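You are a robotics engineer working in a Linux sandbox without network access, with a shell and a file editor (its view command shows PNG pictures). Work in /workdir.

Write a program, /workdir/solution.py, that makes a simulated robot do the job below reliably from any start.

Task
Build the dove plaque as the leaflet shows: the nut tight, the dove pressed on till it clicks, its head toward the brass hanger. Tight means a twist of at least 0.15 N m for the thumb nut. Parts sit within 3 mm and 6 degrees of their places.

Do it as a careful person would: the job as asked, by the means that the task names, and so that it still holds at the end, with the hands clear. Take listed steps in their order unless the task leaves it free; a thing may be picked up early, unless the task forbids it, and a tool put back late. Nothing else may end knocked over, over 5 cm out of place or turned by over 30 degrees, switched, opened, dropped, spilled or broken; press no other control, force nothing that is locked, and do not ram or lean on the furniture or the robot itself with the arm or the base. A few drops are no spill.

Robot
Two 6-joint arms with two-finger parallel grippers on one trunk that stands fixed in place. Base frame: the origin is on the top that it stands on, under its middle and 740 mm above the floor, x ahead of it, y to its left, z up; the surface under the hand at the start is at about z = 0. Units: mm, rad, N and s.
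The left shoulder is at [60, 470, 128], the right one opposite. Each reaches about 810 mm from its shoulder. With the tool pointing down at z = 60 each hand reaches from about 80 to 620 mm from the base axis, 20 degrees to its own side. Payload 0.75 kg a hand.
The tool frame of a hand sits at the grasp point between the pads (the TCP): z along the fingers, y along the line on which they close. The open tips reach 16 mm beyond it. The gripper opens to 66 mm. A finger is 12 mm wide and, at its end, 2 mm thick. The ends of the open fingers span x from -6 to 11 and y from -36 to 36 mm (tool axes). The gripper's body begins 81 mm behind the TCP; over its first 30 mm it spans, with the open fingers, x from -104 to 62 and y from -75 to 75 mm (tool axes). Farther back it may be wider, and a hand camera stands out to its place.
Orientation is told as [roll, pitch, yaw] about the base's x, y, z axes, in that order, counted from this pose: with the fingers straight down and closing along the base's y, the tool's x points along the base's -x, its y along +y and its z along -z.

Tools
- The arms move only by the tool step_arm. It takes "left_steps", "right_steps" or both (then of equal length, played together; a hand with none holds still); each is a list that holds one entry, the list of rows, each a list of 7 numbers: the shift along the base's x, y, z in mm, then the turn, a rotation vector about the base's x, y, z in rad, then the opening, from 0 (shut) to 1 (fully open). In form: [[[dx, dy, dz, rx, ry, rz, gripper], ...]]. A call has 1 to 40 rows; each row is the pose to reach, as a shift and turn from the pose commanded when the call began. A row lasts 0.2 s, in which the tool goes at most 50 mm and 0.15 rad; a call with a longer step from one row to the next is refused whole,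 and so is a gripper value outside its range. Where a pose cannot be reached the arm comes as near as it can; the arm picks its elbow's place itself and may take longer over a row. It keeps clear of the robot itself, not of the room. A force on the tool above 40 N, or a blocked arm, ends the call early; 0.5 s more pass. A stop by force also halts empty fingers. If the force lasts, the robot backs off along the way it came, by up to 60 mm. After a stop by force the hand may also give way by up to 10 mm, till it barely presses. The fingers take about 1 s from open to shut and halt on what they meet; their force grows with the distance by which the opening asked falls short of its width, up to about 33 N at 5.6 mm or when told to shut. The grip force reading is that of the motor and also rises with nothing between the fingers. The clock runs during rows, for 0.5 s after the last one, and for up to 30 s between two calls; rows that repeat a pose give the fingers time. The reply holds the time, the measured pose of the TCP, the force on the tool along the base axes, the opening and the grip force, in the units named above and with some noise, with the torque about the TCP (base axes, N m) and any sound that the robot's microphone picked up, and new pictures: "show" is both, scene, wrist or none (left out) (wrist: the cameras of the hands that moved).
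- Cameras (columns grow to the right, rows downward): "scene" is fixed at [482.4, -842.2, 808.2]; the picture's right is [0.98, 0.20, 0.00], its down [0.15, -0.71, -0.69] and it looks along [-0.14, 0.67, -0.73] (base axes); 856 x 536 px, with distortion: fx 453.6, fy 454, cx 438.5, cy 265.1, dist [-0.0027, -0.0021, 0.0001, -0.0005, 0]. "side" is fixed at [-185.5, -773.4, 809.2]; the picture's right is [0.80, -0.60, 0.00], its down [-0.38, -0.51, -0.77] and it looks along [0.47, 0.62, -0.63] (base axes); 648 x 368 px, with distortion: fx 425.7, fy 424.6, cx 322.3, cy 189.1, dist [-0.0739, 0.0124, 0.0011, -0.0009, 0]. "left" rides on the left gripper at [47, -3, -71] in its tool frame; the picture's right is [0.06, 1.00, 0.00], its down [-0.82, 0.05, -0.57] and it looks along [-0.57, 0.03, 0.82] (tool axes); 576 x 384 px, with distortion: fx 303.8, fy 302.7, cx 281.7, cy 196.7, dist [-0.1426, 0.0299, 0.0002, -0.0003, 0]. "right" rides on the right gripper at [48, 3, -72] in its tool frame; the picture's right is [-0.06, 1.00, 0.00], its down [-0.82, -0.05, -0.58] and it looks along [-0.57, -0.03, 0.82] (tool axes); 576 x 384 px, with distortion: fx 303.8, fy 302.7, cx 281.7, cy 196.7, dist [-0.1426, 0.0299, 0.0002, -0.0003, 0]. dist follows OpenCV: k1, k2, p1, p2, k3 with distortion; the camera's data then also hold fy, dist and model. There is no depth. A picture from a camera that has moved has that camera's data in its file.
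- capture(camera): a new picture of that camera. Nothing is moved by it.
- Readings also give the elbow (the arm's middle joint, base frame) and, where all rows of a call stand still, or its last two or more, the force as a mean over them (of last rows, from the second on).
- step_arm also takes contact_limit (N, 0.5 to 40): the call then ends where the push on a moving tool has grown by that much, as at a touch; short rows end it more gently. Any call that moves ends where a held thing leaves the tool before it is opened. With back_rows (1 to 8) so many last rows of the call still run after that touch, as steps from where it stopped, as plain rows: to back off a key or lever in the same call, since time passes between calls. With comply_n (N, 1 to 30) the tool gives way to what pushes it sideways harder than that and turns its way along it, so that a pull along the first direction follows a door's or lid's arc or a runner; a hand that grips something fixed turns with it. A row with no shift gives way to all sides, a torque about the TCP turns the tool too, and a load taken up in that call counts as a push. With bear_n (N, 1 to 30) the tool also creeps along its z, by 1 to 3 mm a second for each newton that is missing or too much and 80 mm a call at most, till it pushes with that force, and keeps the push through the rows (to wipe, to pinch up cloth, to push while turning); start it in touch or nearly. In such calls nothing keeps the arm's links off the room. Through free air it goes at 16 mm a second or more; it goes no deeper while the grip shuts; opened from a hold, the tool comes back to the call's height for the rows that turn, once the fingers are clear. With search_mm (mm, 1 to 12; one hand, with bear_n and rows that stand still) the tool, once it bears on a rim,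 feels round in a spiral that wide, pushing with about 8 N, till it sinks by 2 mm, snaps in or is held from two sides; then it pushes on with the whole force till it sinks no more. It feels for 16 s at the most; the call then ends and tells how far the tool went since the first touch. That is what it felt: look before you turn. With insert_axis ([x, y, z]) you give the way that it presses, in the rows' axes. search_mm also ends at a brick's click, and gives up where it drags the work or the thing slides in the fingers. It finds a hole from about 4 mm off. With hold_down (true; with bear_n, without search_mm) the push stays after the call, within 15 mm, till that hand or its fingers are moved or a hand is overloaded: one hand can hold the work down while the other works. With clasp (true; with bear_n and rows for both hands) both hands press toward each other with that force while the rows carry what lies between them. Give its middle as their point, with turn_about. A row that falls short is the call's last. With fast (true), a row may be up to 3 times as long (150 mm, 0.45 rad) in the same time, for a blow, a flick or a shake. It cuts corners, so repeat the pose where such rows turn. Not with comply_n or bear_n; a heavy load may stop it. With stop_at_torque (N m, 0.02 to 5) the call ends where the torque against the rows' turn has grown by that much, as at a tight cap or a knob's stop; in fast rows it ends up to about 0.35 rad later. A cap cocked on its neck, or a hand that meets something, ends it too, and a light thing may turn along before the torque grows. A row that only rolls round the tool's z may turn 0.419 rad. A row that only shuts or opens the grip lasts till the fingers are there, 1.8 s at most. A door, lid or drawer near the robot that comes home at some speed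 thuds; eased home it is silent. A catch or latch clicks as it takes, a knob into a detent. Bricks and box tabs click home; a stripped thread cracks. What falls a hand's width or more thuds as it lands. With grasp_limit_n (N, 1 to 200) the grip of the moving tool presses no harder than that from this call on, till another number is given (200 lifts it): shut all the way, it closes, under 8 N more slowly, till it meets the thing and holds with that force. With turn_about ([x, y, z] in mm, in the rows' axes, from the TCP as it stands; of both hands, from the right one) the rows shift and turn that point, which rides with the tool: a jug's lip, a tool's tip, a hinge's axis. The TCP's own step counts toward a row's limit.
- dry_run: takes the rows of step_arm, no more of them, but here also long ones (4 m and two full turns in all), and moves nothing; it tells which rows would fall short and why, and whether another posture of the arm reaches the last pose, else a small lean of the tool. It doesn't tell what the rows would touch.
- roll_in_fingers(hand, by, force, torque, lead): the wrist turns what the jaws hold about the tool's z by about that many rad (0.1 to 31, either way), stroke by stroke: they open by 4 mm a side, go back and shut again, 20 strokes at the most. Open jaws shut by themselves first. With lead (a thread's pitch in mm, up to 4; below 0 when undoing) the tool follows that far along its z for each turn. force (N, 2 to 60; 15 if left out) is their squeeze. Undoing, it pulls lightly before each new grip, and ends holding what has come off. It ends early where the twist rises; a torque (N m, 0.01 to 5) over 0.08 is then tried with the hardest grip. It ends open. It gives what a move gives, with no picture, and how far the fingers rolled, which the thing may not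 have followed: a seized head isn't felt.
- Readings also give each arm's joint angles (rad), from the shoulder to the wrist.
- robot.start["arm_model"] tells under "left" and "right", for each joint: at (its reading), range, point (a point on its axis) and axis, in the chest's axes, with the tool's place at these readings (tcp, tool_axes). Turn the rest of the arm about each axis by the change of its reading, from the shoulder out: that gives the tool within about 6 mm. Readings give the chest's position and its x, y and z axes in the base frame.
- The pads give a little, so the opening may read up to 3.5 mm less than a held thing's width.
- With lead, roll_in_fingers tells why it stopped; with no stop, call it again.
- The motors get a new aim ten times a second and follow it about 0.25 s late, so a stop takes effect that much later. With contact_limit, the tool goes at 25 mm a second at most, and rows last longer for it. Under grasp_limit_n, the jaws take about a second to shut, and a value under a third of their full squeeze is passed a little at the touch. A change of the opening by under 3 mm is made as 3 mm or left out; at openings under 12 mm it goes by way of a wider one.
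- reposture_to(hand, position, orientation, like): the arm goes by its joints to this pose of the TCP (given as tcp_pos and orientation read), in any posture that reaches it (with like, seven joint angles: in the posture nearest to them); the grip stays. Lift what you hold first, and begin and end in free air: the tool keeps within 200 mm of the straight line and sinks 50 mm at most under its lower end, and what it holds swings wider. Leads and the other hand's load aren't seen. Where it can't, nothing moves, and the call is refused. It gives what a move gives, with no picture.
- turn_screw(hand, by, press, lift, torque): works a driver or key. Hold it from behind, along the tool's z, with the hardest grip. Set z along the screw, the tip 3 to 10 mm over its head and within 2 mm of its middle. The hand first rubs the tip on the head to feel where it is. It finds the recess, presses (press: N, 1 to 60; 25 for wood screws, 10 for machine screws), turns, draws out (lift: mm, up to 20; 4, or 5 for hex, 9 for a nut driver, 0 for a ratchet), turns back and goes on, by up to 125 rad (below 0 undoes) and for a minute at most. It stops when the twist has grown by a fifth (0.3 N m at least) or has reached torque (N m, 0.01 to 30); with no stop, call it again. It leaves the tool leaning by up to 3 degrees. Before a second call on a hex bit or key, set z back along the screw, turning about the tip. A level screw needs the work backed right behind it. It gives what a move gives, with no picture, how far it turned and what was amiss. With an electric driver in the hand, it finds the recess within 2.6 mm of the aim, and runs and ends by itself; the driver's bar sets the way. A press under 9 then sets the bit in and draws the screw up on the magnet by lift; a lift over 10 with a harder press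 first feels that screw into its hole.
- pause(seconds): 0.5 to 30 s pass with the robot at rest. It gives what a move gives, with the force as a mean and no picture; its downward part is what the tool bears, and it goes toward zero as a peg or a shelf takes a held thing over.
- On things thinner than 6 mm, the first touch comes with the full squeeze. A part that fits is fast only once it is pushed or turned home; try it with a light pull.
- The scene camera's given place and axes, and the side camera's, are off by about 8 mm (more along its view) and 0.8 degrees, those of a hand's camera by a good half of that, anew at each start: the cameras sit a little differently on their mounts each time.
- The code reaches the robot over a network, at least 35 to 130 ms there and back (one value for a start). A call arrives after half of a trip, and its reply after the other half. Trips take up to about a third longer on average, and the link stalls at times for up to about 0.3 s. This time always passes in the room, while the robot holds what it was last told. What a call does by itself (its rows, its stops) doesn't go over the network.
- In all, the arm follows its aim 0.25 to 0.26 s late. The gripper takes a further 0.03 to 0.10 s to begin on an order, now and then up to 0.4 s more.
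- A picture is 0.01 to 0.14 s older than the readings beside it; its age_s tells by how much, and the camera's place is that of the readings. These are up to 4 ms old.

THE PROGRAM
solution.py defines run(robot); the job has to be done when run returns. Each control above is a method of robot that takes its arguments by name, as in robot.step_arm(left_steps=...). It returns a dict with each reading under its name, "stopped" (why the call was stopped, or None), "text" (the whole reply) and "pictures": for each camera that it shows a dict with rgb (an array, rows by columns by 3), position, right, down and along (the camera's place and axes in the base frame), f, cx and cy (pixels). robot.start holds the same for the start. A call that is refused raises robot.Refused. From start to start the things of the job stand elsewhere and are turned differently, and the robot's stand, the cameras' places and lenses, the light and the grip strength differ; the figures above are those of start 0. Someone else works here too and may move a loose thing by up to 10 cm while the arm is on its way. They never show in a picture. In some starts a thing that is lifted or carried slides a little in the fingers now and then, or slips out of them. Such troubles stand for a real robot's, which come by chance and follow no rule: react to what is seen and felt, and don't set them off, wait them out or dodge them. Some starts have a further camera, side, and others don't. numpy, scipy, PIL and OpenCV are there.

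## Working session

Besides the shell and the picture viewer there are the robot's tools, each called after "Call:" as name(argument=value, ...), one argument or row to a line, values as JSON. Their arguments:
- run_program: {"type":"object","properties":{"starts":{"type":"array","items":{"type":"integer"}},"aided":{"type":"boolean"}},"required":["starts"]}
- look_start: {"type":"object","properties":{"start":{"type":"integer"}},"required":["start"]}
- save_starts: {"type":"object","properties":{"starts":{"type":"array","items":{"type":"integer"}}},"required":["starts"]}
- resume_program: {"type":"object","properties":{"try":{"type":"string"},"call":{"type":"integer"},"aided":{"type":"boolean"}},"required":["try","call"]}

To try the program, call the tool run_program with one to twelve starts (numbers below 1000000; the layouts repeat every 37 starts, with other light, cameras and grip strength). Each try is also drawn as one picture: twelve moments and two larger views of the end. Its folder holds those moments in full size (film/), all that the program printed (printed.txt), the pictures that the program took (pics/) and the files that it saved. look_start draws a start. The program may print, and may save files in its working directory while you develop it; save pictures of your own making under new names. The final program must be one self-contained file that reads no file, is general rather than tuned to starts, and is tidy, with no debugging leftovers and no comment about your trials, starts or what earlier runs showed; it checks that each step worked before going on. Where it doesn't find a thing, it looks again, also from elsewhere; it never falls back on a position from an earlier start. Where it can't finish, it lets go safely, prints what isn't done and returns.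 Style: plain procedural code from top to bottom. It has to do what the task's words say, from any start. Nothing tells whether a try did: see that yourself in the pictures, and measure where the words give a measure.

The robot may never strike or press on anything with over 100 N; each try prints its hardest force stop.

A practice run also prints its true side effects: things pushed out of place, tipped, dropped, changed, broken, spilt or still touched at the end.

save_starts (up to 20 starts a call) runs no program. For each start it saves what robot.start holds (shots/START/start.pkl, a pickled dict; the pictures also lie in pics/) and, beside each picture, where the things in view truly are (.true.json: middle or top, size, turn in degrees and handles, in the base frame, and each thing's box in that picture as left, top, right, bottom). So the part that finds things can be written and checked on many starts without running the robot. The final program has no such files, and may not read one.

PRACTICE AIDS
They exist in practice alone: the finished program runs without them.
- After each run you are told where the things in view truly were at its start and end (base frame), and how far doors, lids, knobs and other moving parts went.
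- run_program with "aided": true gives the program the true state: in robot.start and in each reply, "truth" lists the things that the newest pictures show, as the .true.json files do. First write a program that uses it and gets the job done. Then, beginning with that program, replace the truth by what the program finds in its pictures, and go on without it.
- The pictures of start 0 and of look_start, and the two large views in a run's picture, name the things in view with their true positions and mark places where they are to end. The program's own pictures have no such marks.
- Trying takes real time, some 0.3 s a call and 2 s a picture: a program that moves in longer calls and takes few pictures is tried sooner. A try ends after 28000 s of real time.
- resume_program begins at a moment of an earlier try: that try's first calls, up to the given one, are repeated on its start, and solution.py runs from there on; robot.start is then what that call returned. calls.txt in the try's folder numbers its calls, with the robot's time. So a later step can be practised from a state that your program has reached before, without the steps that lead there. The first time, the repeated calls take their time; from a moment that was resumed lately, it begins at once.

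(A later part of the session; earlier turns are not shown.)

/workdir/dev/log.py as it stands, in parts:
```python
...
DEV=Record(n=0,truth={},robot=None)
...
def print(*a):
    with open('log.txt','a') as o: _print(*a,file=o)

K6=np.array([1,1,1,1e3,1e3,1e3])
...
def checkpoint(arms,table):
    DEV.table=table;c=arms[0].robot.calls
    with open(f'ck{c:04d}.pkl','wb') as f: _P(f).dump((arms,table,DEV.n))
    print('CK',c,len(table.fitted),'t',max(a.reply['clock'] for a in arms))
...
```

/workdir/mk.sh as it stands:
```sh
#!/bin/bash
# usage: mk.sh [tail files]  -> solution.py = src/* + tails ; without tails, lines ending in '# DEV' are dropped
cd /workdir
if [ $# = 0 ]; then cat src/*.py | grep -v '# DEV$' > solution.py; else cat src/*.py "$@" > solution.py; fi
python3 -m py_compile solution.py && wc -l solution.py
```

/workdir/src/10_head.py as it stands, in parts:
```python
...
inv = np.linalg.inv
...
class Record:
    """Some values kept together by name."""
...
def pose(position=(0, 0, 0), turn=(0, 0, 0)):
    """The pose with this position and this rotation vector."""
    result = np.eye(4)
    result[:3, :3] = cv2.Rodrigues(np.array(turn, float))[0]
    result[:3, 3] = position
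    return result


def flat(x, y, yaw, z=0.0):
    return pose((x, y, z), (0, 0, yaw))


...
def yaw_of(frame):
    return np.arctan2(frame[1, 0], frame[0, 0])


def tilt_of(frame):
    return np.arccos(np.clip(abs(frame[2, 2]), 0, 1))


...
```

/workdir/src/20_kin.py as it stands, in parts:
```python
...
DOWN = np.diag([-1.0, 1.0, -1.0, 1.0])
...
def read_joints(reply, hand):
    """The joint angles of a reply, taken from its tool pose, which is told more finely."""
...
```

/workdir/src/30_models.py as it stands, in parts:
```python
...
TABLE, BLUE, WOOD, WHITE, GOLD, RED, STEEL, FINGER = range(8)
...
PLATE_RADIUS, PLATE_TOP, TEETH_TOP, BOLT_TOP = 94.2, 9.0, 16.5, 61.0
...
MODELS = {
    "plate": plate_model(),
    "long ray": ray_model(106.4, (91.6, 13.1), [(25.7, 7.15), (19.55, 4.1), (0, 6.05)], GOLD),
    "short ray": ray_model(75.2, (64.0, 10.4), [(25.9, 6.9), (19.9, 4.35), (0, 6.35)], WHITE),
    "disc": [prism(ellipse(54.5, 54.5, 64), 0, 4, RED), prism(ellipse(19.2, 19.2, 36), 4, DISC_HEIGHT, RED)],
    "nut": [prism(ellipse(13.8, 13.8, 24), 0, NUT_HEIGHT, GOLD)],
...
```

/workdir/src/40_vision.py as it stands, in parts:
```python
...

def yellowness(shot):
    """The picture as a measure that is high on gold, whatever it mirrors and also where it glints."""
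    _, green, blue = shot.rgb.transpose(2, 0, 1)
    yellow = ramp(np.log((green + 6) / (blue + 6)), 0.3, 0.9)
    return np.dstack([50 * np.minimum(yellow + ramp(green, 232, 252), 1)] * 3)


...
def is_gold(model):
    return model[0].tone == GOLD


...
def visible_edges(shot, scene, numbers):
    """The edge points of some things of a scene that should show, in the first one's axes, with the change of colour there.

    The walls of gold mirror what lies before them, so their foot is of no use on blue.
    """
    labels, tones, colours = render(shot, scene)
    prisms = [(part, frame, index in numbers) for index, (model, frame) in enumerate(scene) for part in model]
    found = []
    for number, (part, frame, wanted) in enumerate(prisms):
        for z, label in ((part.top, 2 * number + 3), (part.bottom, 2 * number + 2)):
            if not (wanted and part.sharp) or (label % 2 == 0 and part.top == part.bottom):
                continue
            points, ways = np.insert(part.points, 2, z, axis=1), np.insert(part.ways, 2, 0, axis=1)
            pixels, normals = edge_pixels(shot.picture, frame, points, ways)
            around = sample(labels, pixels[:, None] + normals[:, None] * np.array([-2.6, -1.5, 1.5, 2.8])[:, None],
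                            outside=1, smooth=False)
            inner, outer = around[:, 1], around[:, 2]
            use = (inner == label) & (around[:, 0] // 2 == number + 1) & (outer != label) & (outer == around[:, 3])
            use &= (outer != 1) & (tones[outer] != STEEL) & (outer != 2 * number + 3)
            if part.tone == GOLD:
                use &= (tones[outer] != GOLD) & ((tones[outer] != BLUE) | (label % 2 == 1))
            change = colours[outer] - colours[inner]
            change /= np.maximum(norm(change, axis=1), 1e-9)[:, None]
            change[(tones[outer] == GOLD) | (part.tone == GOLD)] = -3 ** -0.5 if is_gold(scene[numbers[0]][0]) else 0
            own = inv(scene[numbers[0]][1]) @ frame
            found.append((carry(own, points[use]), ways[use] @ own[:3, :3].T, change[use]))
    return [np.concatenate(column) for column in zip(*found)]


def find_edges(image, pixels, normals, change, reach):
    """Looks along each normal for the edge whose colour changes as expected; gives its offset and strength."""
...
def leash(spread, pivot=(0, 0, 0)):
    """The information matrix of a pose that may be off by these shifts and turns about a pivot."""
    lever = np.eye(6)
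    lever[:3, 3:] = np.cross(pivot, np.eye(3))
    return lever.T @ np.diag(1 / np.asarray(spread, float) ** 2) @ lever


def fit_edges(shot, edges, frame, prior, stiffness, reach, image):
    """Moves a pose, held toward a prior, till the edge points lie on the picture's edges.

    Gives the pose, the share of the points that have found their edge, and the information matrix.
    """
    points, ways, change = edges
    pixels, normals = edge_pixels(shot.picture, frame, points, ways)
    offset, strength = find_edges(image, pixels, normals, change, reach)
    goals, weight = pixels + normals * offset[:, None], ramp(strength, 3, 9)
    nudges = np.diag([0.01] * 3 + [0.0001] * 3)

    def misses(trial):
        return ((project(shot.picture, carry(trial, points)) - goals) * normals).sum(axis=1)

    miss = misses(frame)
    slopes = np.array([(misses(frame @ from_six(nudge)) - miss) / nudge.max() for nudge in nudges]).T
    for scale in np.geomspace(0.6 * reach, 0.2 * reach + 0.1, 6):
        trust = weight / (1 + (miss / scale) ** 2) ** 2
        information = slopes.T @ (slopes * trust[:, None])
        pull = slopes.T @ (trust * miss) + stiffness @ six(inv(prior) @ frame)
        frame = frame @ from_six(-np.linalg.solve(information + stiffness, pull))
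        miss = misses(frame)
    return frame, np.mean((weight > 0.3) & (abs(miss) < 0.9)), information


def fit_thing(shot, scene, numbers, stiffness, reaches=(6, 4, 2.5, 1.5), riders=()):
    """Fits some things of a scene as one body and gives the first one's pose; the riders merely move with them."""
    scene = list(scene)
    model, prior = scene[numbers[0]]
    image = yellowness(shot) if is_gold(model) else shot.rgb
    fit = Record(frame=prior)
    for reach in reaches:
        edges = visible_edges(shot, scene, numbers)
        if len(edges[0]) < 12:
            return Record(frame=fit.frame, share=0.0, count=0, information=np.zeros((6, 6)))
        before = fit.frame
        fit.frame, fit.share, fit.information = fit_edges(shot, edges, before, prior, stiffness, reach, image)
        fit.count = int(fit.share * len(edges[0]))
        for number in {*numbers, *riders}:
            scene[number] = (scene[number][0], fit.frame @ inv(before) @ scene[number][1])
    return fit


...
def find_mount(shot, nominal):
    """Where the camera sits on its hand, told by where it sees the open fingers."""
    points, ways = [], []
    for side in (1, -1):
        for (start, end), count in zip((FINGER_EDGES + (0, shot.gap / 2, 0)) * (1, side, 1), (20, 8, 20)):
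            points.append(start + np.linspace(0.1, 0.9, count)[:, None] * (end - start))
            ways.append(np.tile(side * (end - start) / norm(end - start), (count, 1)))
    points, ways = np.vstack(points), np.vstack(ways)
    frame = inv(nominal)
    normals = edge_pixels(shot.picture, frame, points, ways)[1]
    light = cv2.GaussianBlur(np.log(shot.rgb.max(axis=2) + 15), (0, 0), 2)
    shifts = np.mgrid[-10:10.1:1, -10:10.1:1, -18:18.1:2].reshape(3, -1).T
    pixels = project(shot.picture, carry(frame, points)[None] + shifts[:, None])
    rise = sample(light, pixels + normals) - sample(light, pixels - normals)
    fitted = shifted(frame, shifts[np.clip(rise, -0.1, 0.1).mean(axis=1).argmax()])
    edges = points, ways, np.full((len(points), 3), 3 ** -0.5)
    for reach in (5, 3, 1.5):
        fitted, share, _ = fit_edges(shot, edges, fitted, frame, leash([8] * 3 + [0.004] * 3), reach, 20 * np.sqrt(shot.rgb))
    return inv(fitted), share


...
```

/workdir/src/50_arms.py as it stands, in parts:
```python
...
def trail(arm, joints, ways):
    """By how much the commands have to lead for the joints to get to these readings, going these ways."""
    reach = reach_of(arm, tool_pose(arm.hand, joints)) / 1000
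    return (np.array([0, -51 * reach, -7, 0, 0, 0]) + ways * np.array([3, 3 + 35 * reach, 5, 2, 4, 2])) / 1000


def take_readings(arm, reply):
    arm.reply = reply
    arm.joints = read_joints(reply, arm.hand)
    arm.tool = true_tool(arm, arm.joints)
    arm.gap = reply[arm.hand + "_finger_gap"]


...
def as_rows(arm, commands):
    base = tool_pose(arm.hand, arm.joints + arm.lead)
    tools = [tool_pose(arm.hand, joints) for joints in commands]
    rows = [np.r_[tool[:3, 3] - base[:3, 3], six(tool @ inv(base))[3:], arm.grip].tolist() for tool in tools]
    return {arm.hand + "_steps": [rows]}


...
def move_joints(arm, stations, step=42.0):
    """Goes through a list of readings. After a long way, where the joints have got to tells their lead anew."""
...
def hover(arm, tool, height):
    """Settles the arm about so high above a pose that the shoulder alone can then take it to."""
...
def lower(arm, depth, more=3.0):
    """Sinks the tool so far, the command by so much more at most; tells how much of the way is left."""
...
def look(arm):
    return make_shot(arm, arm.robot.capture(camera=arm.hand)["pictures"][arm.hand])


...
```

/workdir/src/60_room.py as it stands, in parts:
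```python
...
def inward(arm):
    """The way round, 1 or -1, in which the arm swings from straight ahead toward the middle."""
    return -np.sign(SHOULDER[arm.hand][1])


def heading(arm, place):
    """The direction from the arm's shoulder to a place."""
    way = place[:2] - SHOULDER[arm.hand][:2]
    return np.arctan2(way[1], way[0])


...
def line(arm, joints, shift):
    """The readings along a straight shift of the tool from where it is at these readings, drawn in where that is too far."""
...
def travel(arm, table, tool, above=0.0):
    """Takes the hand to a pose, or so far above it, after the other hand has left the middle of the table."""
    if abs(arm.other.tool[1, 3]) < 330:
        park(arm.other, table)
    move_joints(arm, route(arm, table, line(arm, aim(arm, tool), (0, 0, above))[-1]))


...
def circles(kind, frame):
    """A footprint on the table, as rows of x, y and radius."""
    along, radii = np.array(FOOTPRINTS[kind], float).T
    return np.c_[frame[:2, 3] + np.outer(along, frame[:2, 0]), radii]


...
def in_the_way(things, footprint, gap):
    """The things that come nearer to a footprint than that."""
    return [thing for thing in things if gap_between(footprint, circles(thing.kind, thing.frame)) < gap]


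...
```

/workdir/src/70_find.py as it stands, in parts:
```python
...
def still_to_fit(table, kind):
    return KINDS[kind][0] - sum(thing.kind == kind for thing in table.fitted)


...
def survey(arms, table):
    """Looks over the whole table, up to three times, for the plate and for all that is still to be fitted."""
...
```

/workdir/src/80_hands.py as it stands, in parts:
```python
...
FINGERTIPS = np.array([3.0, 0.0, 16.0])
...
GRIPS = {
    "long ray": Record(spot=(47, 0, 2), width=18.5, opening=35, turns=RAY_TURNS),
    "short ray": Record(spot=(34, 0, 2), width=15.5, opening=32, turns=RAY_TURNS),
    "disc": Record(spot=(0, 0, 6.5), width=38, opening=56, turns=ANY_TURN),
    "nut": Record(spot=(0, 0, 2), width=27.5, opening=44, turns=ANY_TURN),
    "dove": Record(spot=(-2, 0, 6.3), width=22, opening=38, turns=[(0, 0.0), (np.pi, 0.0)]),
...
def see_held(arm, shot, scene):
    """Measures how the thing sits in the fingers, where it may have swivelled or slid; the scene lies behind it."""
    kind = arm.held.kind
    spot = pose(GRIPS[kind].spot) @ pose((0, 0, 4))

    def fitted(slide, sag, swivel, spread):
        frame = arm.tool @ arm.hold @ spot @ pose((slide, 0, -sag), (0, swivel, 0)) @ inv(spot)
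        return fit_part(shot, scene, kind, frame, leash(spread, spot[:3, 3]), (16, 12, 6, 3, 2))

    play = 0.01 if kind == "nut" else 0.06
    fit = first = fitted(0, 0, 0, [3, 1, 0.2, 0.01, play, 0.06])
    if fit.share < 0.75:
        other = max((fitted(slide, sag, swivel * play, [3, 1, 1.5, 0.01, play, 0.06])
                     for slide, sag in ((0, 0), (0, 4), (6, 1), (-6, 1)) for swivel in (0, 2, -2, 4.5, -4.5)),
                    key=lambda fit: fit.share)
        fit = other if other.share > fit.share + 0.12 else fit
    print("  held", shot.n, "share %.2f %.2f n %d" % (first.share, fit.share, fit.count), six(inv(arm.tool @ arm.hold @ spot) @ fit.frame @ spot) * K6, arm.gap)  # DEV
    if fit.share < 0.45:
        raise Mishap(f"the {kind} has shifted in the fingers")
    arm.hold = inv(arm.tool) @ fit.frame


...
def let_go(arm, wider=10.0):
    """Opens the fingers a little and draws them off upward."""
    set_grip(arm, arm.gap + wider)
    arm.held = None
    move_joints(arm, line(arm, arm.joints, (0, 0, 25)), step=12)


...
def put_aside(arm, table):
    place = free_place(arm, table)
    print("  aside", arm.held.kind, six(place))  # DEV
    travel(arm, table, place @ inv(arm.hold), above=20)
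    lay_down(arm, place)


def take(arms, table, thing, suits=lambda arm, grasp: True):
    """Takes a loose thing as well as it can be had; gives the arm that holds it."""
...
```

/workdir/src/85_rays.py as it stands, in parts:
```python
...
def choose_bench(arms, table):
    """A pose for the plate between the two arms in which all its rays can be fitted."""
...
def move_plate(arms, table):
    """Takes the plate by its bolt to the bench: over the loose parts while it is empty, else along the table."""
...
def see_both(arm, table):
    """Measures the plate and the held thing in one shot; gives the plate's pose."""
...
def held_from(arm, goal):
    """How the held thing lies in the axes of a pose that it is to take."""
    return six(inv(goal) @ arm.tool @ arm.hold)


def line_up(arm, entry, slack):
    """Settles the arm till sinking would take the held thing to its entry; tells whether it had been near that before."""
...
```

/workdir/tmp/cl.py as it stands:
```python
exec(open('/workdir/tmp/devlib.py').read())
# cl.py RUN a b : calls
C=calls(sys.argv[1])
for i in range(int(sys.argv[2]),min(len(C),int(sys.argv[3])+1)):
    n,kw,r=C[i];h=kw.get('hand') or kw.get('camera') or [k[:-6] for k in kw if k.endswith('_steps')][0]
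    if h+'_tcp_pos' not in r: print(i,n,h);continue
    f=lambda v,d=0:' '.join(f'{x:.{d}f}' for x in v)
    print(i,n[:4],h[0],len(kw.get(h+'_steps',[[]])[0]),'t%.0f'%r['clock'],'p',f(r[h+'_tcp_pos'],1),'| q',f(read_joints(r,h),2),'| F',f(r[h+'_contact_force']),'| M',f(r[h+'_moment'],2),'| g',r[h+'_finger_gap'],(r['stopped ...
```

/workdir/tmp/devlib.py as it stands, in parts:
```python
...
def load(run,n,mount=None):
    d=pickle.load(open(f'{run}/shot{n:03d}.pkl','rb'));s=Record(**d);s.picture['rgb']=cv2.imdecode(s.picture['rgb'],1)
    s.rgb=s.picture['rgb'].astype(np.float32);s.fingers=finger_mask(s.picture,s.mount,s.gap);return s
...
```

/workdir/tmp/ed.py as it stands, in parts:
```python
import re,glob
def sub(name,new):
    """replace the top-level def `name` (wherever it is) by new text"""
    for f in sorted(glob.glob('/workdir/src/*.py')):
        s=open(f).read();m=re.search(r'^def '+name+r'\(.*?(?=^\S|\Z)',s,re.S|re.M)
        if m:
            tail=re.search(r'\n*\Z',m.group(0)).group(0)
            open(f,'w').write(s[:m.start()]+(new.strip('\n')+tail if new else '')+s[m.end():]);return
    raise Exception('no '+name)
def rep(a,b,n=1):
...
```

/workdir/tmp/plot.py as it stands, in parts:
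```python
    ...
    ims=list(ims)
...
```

```bash
cd /workdir && python3 - <<'E'
exec(open('/workdir/tmp/ed.py').read())
sub('is_gold','')
rep(" = -3 ** -0.5 if is_gold(scene[numbers[0]][0]) else 0"," = 0")
rep('''    model, prior = scene[numbers[0]]
    image = yellowness(shot) if is_gold(model) else shot.rgb
''','''    prior = scene[numbers[0]][1]
''')
rep("before, prior, stiffness, reach, image)","before, prior, stiffness, reach)")
rep("stiffness, reach, image):","stiffness, reach):")
rep("offset, strength = find_edges(image,","offset, strength = find_edges(shot.rgb,")
rep("fit_edges(shot, edges, fitted, frame, leash([8] * 3 + [0.004] * 3), reach, 20 * np.sqrt(shot.rgb))","fit_edges(brightened, edges, fitted, frame, leash([8] * 3 + [0.004] * 3), reach)")
rep("    for reach in (5, 3, 1.5):\n        fitted,","    brightened = recoloured(shot, 20 * np.sqrt(shot.rgb))\n    for reach in (5, 3, 1.5):\n        fitted,")
rep("def yellowness(shot):",'''def recoloured(shot, rgb):
    return Record(**{**vars(shot), "rgb": rgb})


def yellowness(shot):''')
rep('''    spot = pose(GRIPS[kind].spot) @ pose((0, 0, 4))
''','''    spot = pose(GRIPS[kind].spot) @ pose((0, 0, 4))
    if MODELS[kind][0].tone == GOLD:
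        shot = recoloured(shot, yellowness(shot))
''')
E
grep -n "def find_edges" src/*; cat > dev/exp8.py <<'E'

def brief(r,h):
    f=lambda v,d=0:' '.join(f'{x:.{d}f}' for x in v)
    print('   t%.0f'%r['clock'],'p',f(r[h+'_tcp_pos'],1),'| q',f(read_joints(r,h),3),'| F',f(r[h+'_contact_force']),'| M',f(r[h+'_moment'],2),'| g',r[h+'_finger_gap'])
    for l in r['text'].split('\n'):
        if not l.startswith(('clock','left_','right_','chest')): print('     >',l)
    print('     keys',[k for k in r if not k.startswith(('clock','left_','right_','chest','text','stopped','pictures','truth'))])
def tr(arm):
    s=look(arm);print('   shot',s.n,[(t['name'][:6],t['centre'],t['yaw'],t['tilt'],t['foot_top_z']) for t in DEV.truth if t['centre'][2]>10 and 'ray' not in t['name']])
def over_bolt(arm,table,entry,back):
    view=table.plate@entry@inv(arm.hold)@pose((-back,0,0))
    travel(arm,table,view,above=16);hover(arm,view,11)
    plate=see_both(arm,table);line_up(arm,plate@entry,(0.5,0.5));tr(arm);return plate
def seek(arm,n,mm):
    take_readings(arm,arm.robot.step_arm(**as_rows(arm,[arm.joints+arm.lead]*3),bear_n=n,search_mm=mm));brief(arm.reply,arm.hand)
    arm.ways=np.zeros(6);arm.lead=trail(arm,arm.joints,arm.ways)
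def entry_for(arm,table,roll):
    return flat(0,0,heading(arm,table.plate[:3,3])-roll-yaw_of(table.plate)+yaw_of(DOWN@arm.hold),BOLT_TOP)
def get(arms,table,kind):
    thing=[t for t in table.loose if t.kind==kind][0]
    while True:
        arm=take(arms,table,thing)
        if tilt_of(arm.hold)<.1: return arm,thing
        put_aside(arm,table)
def build(arms,table):
    if not table.known:
        survey(arms,table);table.known=True;table.bench=choose_bench(arms,table)
        for t in in_the_way(table.loose,circles('plaque',table.bench),0): put_aside(take(arms,table,t),table)
        move_plate(arms,table)
    checkpoint(arms,table)
    if still_to_fit(table,'disc'):
        arm,thing=get(arms,table,'disc');entry=entry_for(arm,table,inward(arm)*1.57)
        plate=over_bolt(arm,table,entry,65)
        print('left',lower(arm,held_from(arm,plate@entry)[2]+3,1.5));tr(arm)
        seek(arm,5,5);tr(arm);print('off',held_from(arm,plate@entry)*K6)
        let_go(arm);tr(arm);thing.seat=pose((0,0,TEETH_TOP));table.loose.remove(thing);table.fitted.append(thing)
    checkpoint(arms,table)
    if still_to_fit(table,'nut'):
        GRIPS['nut'].spot=(0,0,2);FINGERTIPS[0]=0.5
        arm,thing=get(arms,table,'nut');FINGERTIPS[0]=3;entry=entry_for(arm,table,0)
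        plate=over_bolt(arm,table,entry,0)
        print('left',lower(arm,held_from(arm,plate@entry)[2]+3,1.5));tr(arm)
        seek(arm,5,3);tr(arm);print('off',held_from(arm,plate@entry)*K6)
        for by in (6.28,12.56,31,31,31,31,31):
            take_readings(arm,arm.robot.roll_in_fingers(hand=arm.hand,by=by,lead=1.0,torque=0.25));brief(arm.reply,arm.hand);tr(arm)
            if 'twist' in arm.reply['text']: break
        arm.grip=.6;arm.held=None;move_joints(arm,line(arm,arm.joints,(0,0,50)));tr(arm)
        thing.seat=pose((0,0,TEETH_TOP+18));table.loose.remove(thing);table.fitted.append(thing)
    checkpoint(arms,table)
E
./mk.sh dev/log.py dev/exp8.py
```

```text
src/40_vision.py:161:def find_edges(image, pixels, normals, change, reach):
1618 solution.py
```

Call:
run_program(
  starts=[7,10],
  aided=true,
)

```text
start 7: the program crashed; ended at 299 s after 134 calls; force stops 0; side effects: none; picture: runs/017_start7/film.png
truly, at the start (base frame, mm): back plate middle [432.0, -114.0, 31.0], turned -87.0 degrees; long ray middle [313.0, 90.0, 6.0], turned 55.0 degrees; long ray middle [204.0, 307.0, 6.0], turned 112.0 degrees; long ray middle [310.0, 257.0, 6.0], turned -8.0 degrees; long ray middle [449.0, 57.0, 6.0], turned -111.0 degrees; long ray middle [481.0, 152.0, 6.0], turned 2.0 degrees; long ray middle [380.0, 197.0, 6.0], turned 4.0 degrees; short ray middle [223.0, -229.0, 6.0], turned -137.0 degrees; short ray middle [91.0, -235.0, 6.0], turned 23.0 degrees; short ray middle [490.0, -413.0, 6.0], turned 75.0 degrees; short ray middle [235.0, -8.0, 6.0], turned -83.0 degrees; short ray middle [335.0, -358.0, 6.0], turned 140.0 degrees; short ray middle [639.0, -387.0, 6.0], turned 78.0 degrees; clamp disc middle [370.0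, -544.0, 9.0], turned 105.0 degrees; thumb nut middle [413.0, -330.0, 6.0], turned 116.0 degrees; wooden dove middle [487.0, 361.0, 9.0], turned -149.0 degrees
truly, at the end (base frame, mm): back plate middle [245.0, 2.0, 31.0], turned -103.0 degrees; long ray middle [203.0, 216.0, 6.0], turned 164.0 degrees; long ray middle [204.0, 307.0, 6.0], turned 112.0 degrees; long ray middle [310.0, 257.0, 6.0], turned -8.0 degrees; long ray middle [449.0, 57.0, 6.0], turned -111.0 degrees; long ray middle [481.0, 152.0, 6.0], turned 2.0 degrees; long ray middle [380.0, 197.0, 6.0], turned 4.0 degrees; short ray middle [223.0, -229.0, 6.0], turned -137.0 degrees; short ray middle [91.0, -235.0, 6.0], turned 23.0 degrees; short ray middle [490.0, -413.0, 6.0], turned 75.0 degrees; short ray middle [105.0, 177.0, 6.0], turned -173.0 degrees; short ray middle [335.0, -358.0, 6.0], turned 140.0 degrees; short ray middle [639.0, -387.0, 6.0], turned 78.0 degrees; clamp disc middle [224.0, 6.0, 26.0], turned 95.0 degrees; thumb nut middle [413.0, -330.0, 6.0], turned 116.0 degrees; wooden dove middle [487.0, 361.0, 9.0], turned -149.0 degrees
Traceback (most recent call last):
  File "solution.py", line 1553, in run
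    if robot.start.get('clock',1)==0: return _run(robot)
                                             ~~~~^^^^^^^
  File "solution.py", line 1496, in run
    finish(arms, table)
    ~~~~~~^^^^^^^^^^^^^
  File "solution.py", line 1501, in finish
    build(arms, table)
    ~~~~~^^^^^^^^^^^^^
  File "solution.py", line 1609, in build
    arm,thing=get(arms,table,'nut');FINGERTIPS[0]=3;entry=entry_for(arm,table,0)
              ~~~^^^^^^^^^^^^^^^^^^
  File "solution.py", line 1591, in get
    arm=take(arms,table,thing)
  File "solution.py", line 1254, in take
    pick(plan[0], table, thing, plan[1])
    ~~~~^^^^^^^^^^^^^^^^^^^^^^^^^^^^^^^^
  File "solution.py", line 1199, in pick
    close_on(arm, thing, grasp)
    ~~~~~~~~^^^^^^^^^^^^^^^^^^^
  File "solution.py", line 1152, in close_on
    reach_down(arm, thing.frame @ grasp)
    ~~~~~~~~~~^^^^^^^^^^^^^^^^^^^^^^^^^^
  File "solution.py", line 1142, in reach_down
    raise Mishap("the fingers did not get down round the thing")
<run_path>.Mishap: the fingers did not get down round the thing

start 10: the program crashed; ended at 180 s after 77 calls; force stops 1, the hardest at 41 N; side effects: none; picture: runs/017_start10/film.png
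truly, at the start (base frame, mm): back plate middle [302.0, -60.0, 31.0], turned -88.0 degrees; long ray middle [196.0, 81.0, 6.0], turned 31.0 degrees; long ray middle [119.0, 139.0, 6.0], turned -177.0 degrees; long ray middle [395.0, 190.0, 6.0], turned -166.0 degrees; long ray middle [351.0, 119.0, 6.0], turned 21.0 degrees; long ray middle [275.0, 267.0, 6.0], turned 116.0 degrees; long ray middle [110.0, 281.0, 6.0], turned -100.0 degrees; short ray middle [144.0, -349.0, 6.0], turned 80.0 degrees; short ray middle [631.0, -522.0, 6.0], turned -1.0 degrees; short ray middle [383.0, -274.0, 6.0], turned -100.0 degrees; short ray middle [132.0, -166.0, 6.0], turned 66.0 degrees; short ray middle [534.0, -126.0, 6.0], turned 128.0 degrees; short ray middle [462.0, -426.0, 6.0], turned 8.0 degrees; clamp disc middle [613.0, -380.0, 9.0], turned -87.0 degrees; thumb nut middle [323.0, -351.0, 6.0], turned -174.0 degrees; wooden dove middle [426.0, 307.0, 9.0], turned 90.0 degrees
truly, at the end (base frame, mm): back plate middle [302.0, -60.0, 31.0], turned -88.0 degrees; long ray middle [196.0, 81.0, 6.0], turned 31.0 degrees; long ray middle [119.0, 139.0, 6.0], turned -177.0 degrees; long ray middle [395.0, 190.0, 6.0], turned -166.0 degrees; long ray middle [209.0, 214.0, 6.0], turned 164.0 degrees; long ray middle [275.0, 267.0, 6.0], turned 116.0 degrees; long ray middle [110.0, 281.0, 6.0], turned -100.0 degrees; short ray middle [144.0, -349.0, 6.0], turned 80.0 degrees; short ray middle [631.0, -522.0, 6.0], turned -1.0 degrees; short ray middle [383.0, -274.0, 6.0], turned -100.0 degrees; short ray middle [132.0, -166.0, 6.0], turned 66.0 degrees; short ray middle [534.0, -126.0, 6.0], turned 128.0 degrees; short ray middle [462.0, -426.0, 6.0], turned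 8.0 degrees; clamp disc middle [613.0, -380.0, 9.0], turned -87.0 degrees; thumb nut middle [323.0, -351.0, 6.0], turned -174.0 degrees; wooden dove middle [426.0, 307.0, 9.0], turned 90.0 degrees
Traceback (most recent call last):
  File "solution.py", line 1553, in run
    if robot.start.get('clock',1)==0: return _run(robot)
                                             ~~~~^^^^^^^
  File "solution.py", line 1496, in run
    finish(arms, table)
    ~~~~~~^^^^^^^^^^^^^
  File "solution.py", line 1501, in finish
    build(arms, table)
    ~~~~~^^^^^^^^^^^^^
  File "solution.py", line 1597, in build
    for t in in_the_way(table.loose,circles('plaque',table.bench),0): put_aside(take(arms,table,t),table)
                                                                      ~~~~~~~~~^^^^^^^^^^^^^^^^^^^^^^^^^^
  File "solution.py", line 1245, in put_aside
    lay_down(arm, place)
    ~~~~~~~~^^^^^^^^^^^^
  File "solution.py", line 1218, in lay_down
    let_go(arm)
    ~~~~~~^^^^^
  File "solution.py", line 1208, in let_go
    set_grip(arm, arm.gap + wider)
    ~~~~~~~~^^^^^^^^^^^^^^^^^^^^^^
  File "solution.py", line 677, in set_grip
    send(arm, [arm.joints + arm.lead])
    ~~~~^^^^^^^^^^^^^^^^^^^^^^^^^^^^^^
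  File "solution.py", line 1568, in send
    a=(arm.joints.copy(),arm.lead.copy());_send(arm,commands,**o)
                                          ~~~~~^^^^^^^^^^^^^^^^^^
  File "solution.py", line 605, in send
    raise Mishap(f"the {arm.hand} arm was stopped: {arm.reply['stopped']}")
<run_path>.Mishap: the left arm was stopped: stopped in row 1 (left hand): the force on the tool passed its limit at 41 N (the readings are from after the stop); the commanded pose is now the measured one
```

```bash
cd /workdir; for s in 7 10; do echo == $s; sed -n '/^CK/,$p' runs/017_start$s/log.txt | cut -c1-330 | sed 's/  */ /g;s/\.0\b//g' | grep -v "keys \[\]"; done
```

```text
== 7
CK 100 0 t 214
take disc right [ 369.73 -548. 0.91 -0. -0. 0.01] tilt 0.00 call 100
 see disc 34 share 0.93 n 238 [ 1. -0.34 3.24 -1.13 -7. -2.44]
 down [0.61 0.36 0.24]
 gap 35.7 [ 0.51 0.35 -0.06]
 plate 35 share 0.97 n 120 [ 0.07 0.15 -0.48 2.18 -0.41 2.26]
 held 35 share 0.63 0.85 n 163 [ -0.85 0.08 -1.14 3.13 -10.34 4.58] 35.7
 miss [ 65.5 0.27 -0.01 3.23 -11.47 5.17] height 12.7
 miss [ 0.46 0.55 -0. 5.12 -0.98 1.6 ] height 11
 miss [ 0.34 0.98 -0. 5.33 0.79 1.32] height 12
 miss [ 1.36 1.36 -0. 4.6 0.68 1.08] height 12.8
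 miss [ 1.26 0.79 -0. 3.95 -0.16 3.23] height 12.5
 miss [ 0.63 0.47 -0. -0.21 -0.77 3.16] height 12.6
 shot 36 [('back p', [238, 0, 31], -103, 0, [0, 61]), ('clamp ', [220, 5, 79], 94, 2, [68, 90])]
left 0.4451036908483985
 shot 37 [('back p', [239, 0, 31], -103, 0, [0, 61]), ('clamp ', [218, 5, 65], 94, 1, [54, 75])]
 t277 p 223.3 5.8 41 | q 1.201 0.608 1.303 0.104 1.234 1.627 | F -3 15 14 | M -0.47 -0.02 -0.03 | g 35.7
 > right joints allow a turn about the tool's z of: [1.396, -4.538]
 > the right tool went since the first touch: [3.4, 5.1, -4.2]
 keys ["right joints allow a turn about the tool's z of", 'the right tool went since the first touch']
 shot 38 [('back p', [241, 6, 31], -103, 0, [0, 61]), ('clamp ', [221, 11, 26], 94, 0, [17, 35])]
off [ -0.21 7.34 -44.99 9.37 15.85 16.03]
 shot 39 [('back p', [245, 2, 31], -103, 0, [0, 61]), ('clamp ', [224, 6, 26], 95, 0, [17, 35])]
CK 125 1 t 279.8
take nut right [ 415.53 -335.15 0.02 0. -0. -0.01] tilt 0.00 call 125
 see nut 40 share 0.96 n 69 [-0.17 0.64 0.18 -0.06 -0.02 13.42]
 down [ 5.19 -5.26 -1.34]
== 10
```

```bash
cd /workdir && python3 tmp/cl.py runs/017_start7 118 134; tail -8 runs/017_start10/log.txt | cut -c1-150;  python3 tmp/cl.py runs/017_start10 70 77; cat >> tmp/devlib.py <<'E'
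def sends(run):
    out=[]
    with open(run+'/sends.pkl','rb') as f:
        while True:
            try: x=pickle.load(f);out.append(Record(**dict(zip('fn fn2 hand call q0 l0 q1 l1 ways'.split(),x))))
            except EOFError: return out
E
cat > tmp/sd.py <<'E'
exec(open('/workdir/tmp/devlib.py').read())
np.set_printoptions(precision=0)
for s in sends(sys.argv[1]):
    if int(sys.argv[2])<=s.call<=int(sys.argv[3]): print(s.call,s.fn,s.fn2,'dq',(s.q1-s.q0)*1e3,'lead-mid',(s.l1-trail(s,s.q1,np.zeros(6)))*1e3)
E
python3 tmp/sd.py runs/017_start7 108 134 | sed 's/  */ /g;s/\.//g';python3 tmp/sd.py runs/017_start10 70 77 | sed 's/  */ /g;s/\.//g'
```

```text
118 capture right
119 step r 4 t257 p 219.7 -0.6 83.3 | q 1.21 0.55 1.27 0.09 1.34 1.65 | F -2 -3 3 | M -0.21 0.16 0.02 | g 35.7 
120 capture right
121 step r 3 t277 p 223.3 5.8 41.0 | q 1.20 0.61 1.30 0.10 1.23 1.63 | F -3 15 14 | M -0.47 -0.02 -0.03 | g 35.7 
122 capture right
123 step r 1 t278 p 231.2 2.3 39.8 | q 1.18 0.61 1.31 0.10 1.23 1.62 | F 2 13 13 | M -0.50 0.14 -0.06 | g 45.8 
124 step r 5 t280 p 237.8 -7.3 50.3 | q 1.17 0.59 1.30 0.09 1.29 1.62 | F 0 1 -7 | M 0.29 -0.06 -0.09 | g 45.8 
125 capture right
126 step r 26 t286 p 424.4 -344.0 81.6 | q 0.31 0.19 1.83 0.04 1.13 0.07 | F -10 -4 -1 | M 0.14 -0.22 0.02 | g 65.8 
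127 capture right
128 step r 3 t287 p 421.9 -332.1 34.5 | q 0.34 0.25 1.93 0.07 0.93 0.08 | F 2 0 6 | M -0.14 0.24 0.10 | g 43.8 
129 step r 3 t288 p 417.9 -331.2 34.9 | q 0.34 0.24 1.94 0.07 0.92 0.08 | F 12 3 -4 | M -0.01 -0.19 0.00 | g 43.8 
130 step r 11 t291 p 421.3 -334.1 35.2 | q 0.33 0.24 1.94 0.07 0.92 0.08 | F -4 -1 2 | M -0.03 0.04 -0.03 | g 43.8 
131 step r 11 t294 p 421.7 -335.1 34.5 | q 0.33 0.24 1.93 0.06 0.92 0.08 | F -4 -3 3 | M 0.02 0.11 0.00 | g 43.8 
132 step r 3 t295 p 418.0 -331.0 34.9 | q 0.34 0.24 1.93 0.07 0.93 0.08 | F 4 1 -5 | M 0.04 -0.32 0.06 | g 43.8 
133 step r 11 t298 p 421.6 -335.1 33.5 | q 0.33 0.25 1.93 0.07 0.92 0.07 | F -5 -2 2 | M -0.05 -0.06 0.02 | g 43.8 
134 step r 5 t299 p 418.0 -336.5 17.2 | q 0.33 0.29 1.93 0.07 0.92 0.08 | F -9 -4 10 | M 0.23 -0.07 0.00 | g 43.8 
calibration 14 cost 18.3 [0.66 1.67 1.38 1.82 0.93 0.67 1.67 0.97 1.88 1.84 1.25 0.49 0.85 0.91]
survey [('long', 0.95), ('nut', 0.95), ('shor', 0.94), ('shor', 0.93), ('shor', 0.93), ('dove', 0.92), ('long', 0.91), ('shor', 0.88), ('shor', 0.88),
take long ray left [301.15 102.03  -0.04   0.     0.     0.38] tilt 0.00 call 62
  see long ray 30 share 1.00 n 128 [-0.84  0.44  1.21 -0.08 -2.1  -3.87]
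  down [ 1.38 -0.99 -0.32]
  gap 18.5 [ 0.7  -0.46 -1.9 ]
  aside long ray [256.79 197.46   0.     0.     0.     2.84]
  [call 77 step_arm STOPPED: stopped in row 1 (left hand): the force on the tool passed its limit at 41 N (the readings are from after the stop); the 
70 step l 7 t173 p 205.9 204.5 40.7 | q -1.03 0.01 2.24 -0.07 0.87 2.45 | F 1 -2 6 | M 0.30 0.11 -0.04 | g 18.5 
71 step l 3 t174 p 207.9 206.9 22.4 | q -1.03 0.05 2.26 -0.07 0.80 2.45 | F 2 -3 5 | M 0.24 0.16 -0.04 | g 18.5 
72 step l 2 t175 p 207.7 207.8 19.8 | q -1.03 0.06 2.26 -0.06 0.80 2.44 | F 0 2 11 | M 0.03 0.21 0.00 | g 18.5 
73 step l 2 t176 p 207.7 207.8 19.7 | q -1.03 0.06 2.26 -0.06 0.80 2.44 | F -3 4 12 | M -0.07 -0.04 -0.09 | g 18.5 
74 step l 2 t177 p 207.6 207.8 19.7 | q -1.03 0.06 2.26 -0.06 0.80 2.44 | F -2 3 14 | M 0.17 0.08 -0.10 | g 18.5 
75 step l 2 t178 p 207.6 207.7 19.7 | q -1.03 0.06 2.26 -0.06 0.80 2.44 | F -4 7 17 | M -0.06 0.02 0.00 | g 18.5 
76 step l 2 t179 p 207.6 207.7 19.6 | q -1.03 0.06 2.26 -0.06 0.80 2.44 | F -5 8 22 | M 0.38 0.07 -0.04 | g 18.5 
77 step l 1 t180 p 207.8 210.6 18.7 | q -1.02 0.06 2.26 -0.06 0.81 2.44 | F 2 -7 -1 | M 0.01 0.06 0.03 | g 25.9 stopped in row 1 (left hand): the force on the tool passed i
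108 move_joints hover dq [ -7 -18 31 2 -51 -1] lead-mid [ -1 -19 6 -2 2 0]
109 settle hover dq [ 2 -0 0 -3 5 -5] lead-mid [2 0 1 1 0 5]
111 move_joints hover dq [127 -16 30 11 -15 125] lead-mid [ 3 -18 6 3 2 9]
112 settle hover dq [-2 -0 4 -1 -1 2] lead-mid [ 1 0 -4 1 7 2]
113 settle hover dq [-1 -1 -2 2 1 -1] lead-mid [ 1 1 -1 -1 6 3]
114 settle hover dq [-2 0 -3 -0 2 -2] lead-mid [ 3 -0 2 -1 4 4]
115 settle hover dq [ 1 -1 3 -1 -0 -1] lead-mid [ 2 1 -0 0 4 6]
116 settle hover dq [ 2 2 -4 -1 6 2] lead-mid [ 1 -2 3 1 -2 4]
117 settle hover dq [-1 -2 6 -1 -4 0] lead-mid [ 1 2 -3 2 3 4]
119 sink lower dq [ 2 29 -1 4 -2 -0] lead-mid [-0 22 -2 -2 5 4]
123 set_grip let_go dq [-16 -1 6 -2 -5 -8] lead-mid [16 1 -6 2 5 8]
124 move_joints let_go dq [-16 -14 -13 -12 58 -0] lead-mid [ 22 -35 -34 13 16 9]
126 move_joints travel dq [ -857 -402 531 -46 -161 -1546] lead-mid [ 23 -20 -15 34 60 1]
128 move_joints reach_down dq [ 23 58 98 26 -199 9] lead-mid [13 -3 7 17 11 -2]
129 move_joints hover dq [ 6 -10 13 0 -2 0] lead-mid [ 11 -30 0 20 25 -10]
130 settle hover dq [-9 1 -3 -3 -6 -2] lead-mid [ 9 -1 -4 14 19 -3]
131 settle hover dq [-2 4 -3 -3 4 1] lead-mid [10 -4 -1 17 15 -4]
132 move_joints hover dq [11 -0 -2 5 13 -0] lead-mid [ 10 -30 0 22 13 -9]
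133 settle hover dq [-14 4 -1 2 -10 -9] lead-mid [13 -4 1 10 12 5]
134 sink lower dq [ 2 43 -0 -5 -2 12] lead-mid [11 8 2 15 14 -7]
70 move_joints travel dq [-164 -468 628 -6 -169 3663] lead-mid [-0 17 9 -1 -4 -1]
71 move_joints move dq [ 9 41 27 -3 -67 1] lead-mid [-3 16 4 2 4 -7]
72 sink lower dq [ -1 8 0 5 -1 -11] lead-mid [-1 20 4 -2 5 4]
73 sink lower dq [-1 -0 1 3 -1 -3] lead-mid [ 0 26 3 -5 6 7]
74 sink lower dq [-0 -0 0 0 -0 -0] lead-mid [ 0 31 3 -5 7 8]
75 sink lower dq [-0 0 -0 0 0 -0] lead-mid [ 1 36 4 -5 6 8]
76 sink lower dq [ 1 1 -0 -3 1 3] lead-mid [-1 40 4 -2 6 5]
```

```bash
cd /workdir && wc -l src/* dev/* && cat mk.sh rs.sh
```

```text
   93 src/10_head.py
   51 src/20_kin.py
   93 src/30_models.py
  312 src/40_vision.py
  150 src/50_arms.py
  138 src/60_room.py
  216 src/70_find.py
  204 src/80_hands.py
  192 src/85_rays.py
   56 src/95_run.py
   42 dev/exp1.py
   37 dev/exp2.py
   27 dev/exp3.py
   15 dev/exp4.py
   21 dev/exp5.py
   24 dev/exp6.py
   15 dev/exp7.py
   49 dev/exp8.py
   64 dev/log.py
 1799 total
#!/bin/bash
# usage: mk.sh [tail files]  -> solution.py = src/* + tails ; without tails, lines ending in '# DEV' are dropped
cd /workdir
if [ $# = 0 ]; then cat src/*.py | grep -v '# DEV$' > solution.py; else cat src/*.py "$@" > solution.py; fi
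python3 -m py_compile solution.py && wc -l solution.py
#!/bin/bash
# rs.sh RUNDIR CALL [tails] : build solution.py for resume_program
cd /workdir; python3 -c "print('RESUME=',($2,open('runs/$1/ck%04d.pkl'%$2,'rb').read()))" > dev/resume.py; shift; shift; ./mk.sh dev/log.py dev/resume.py "$@"
```

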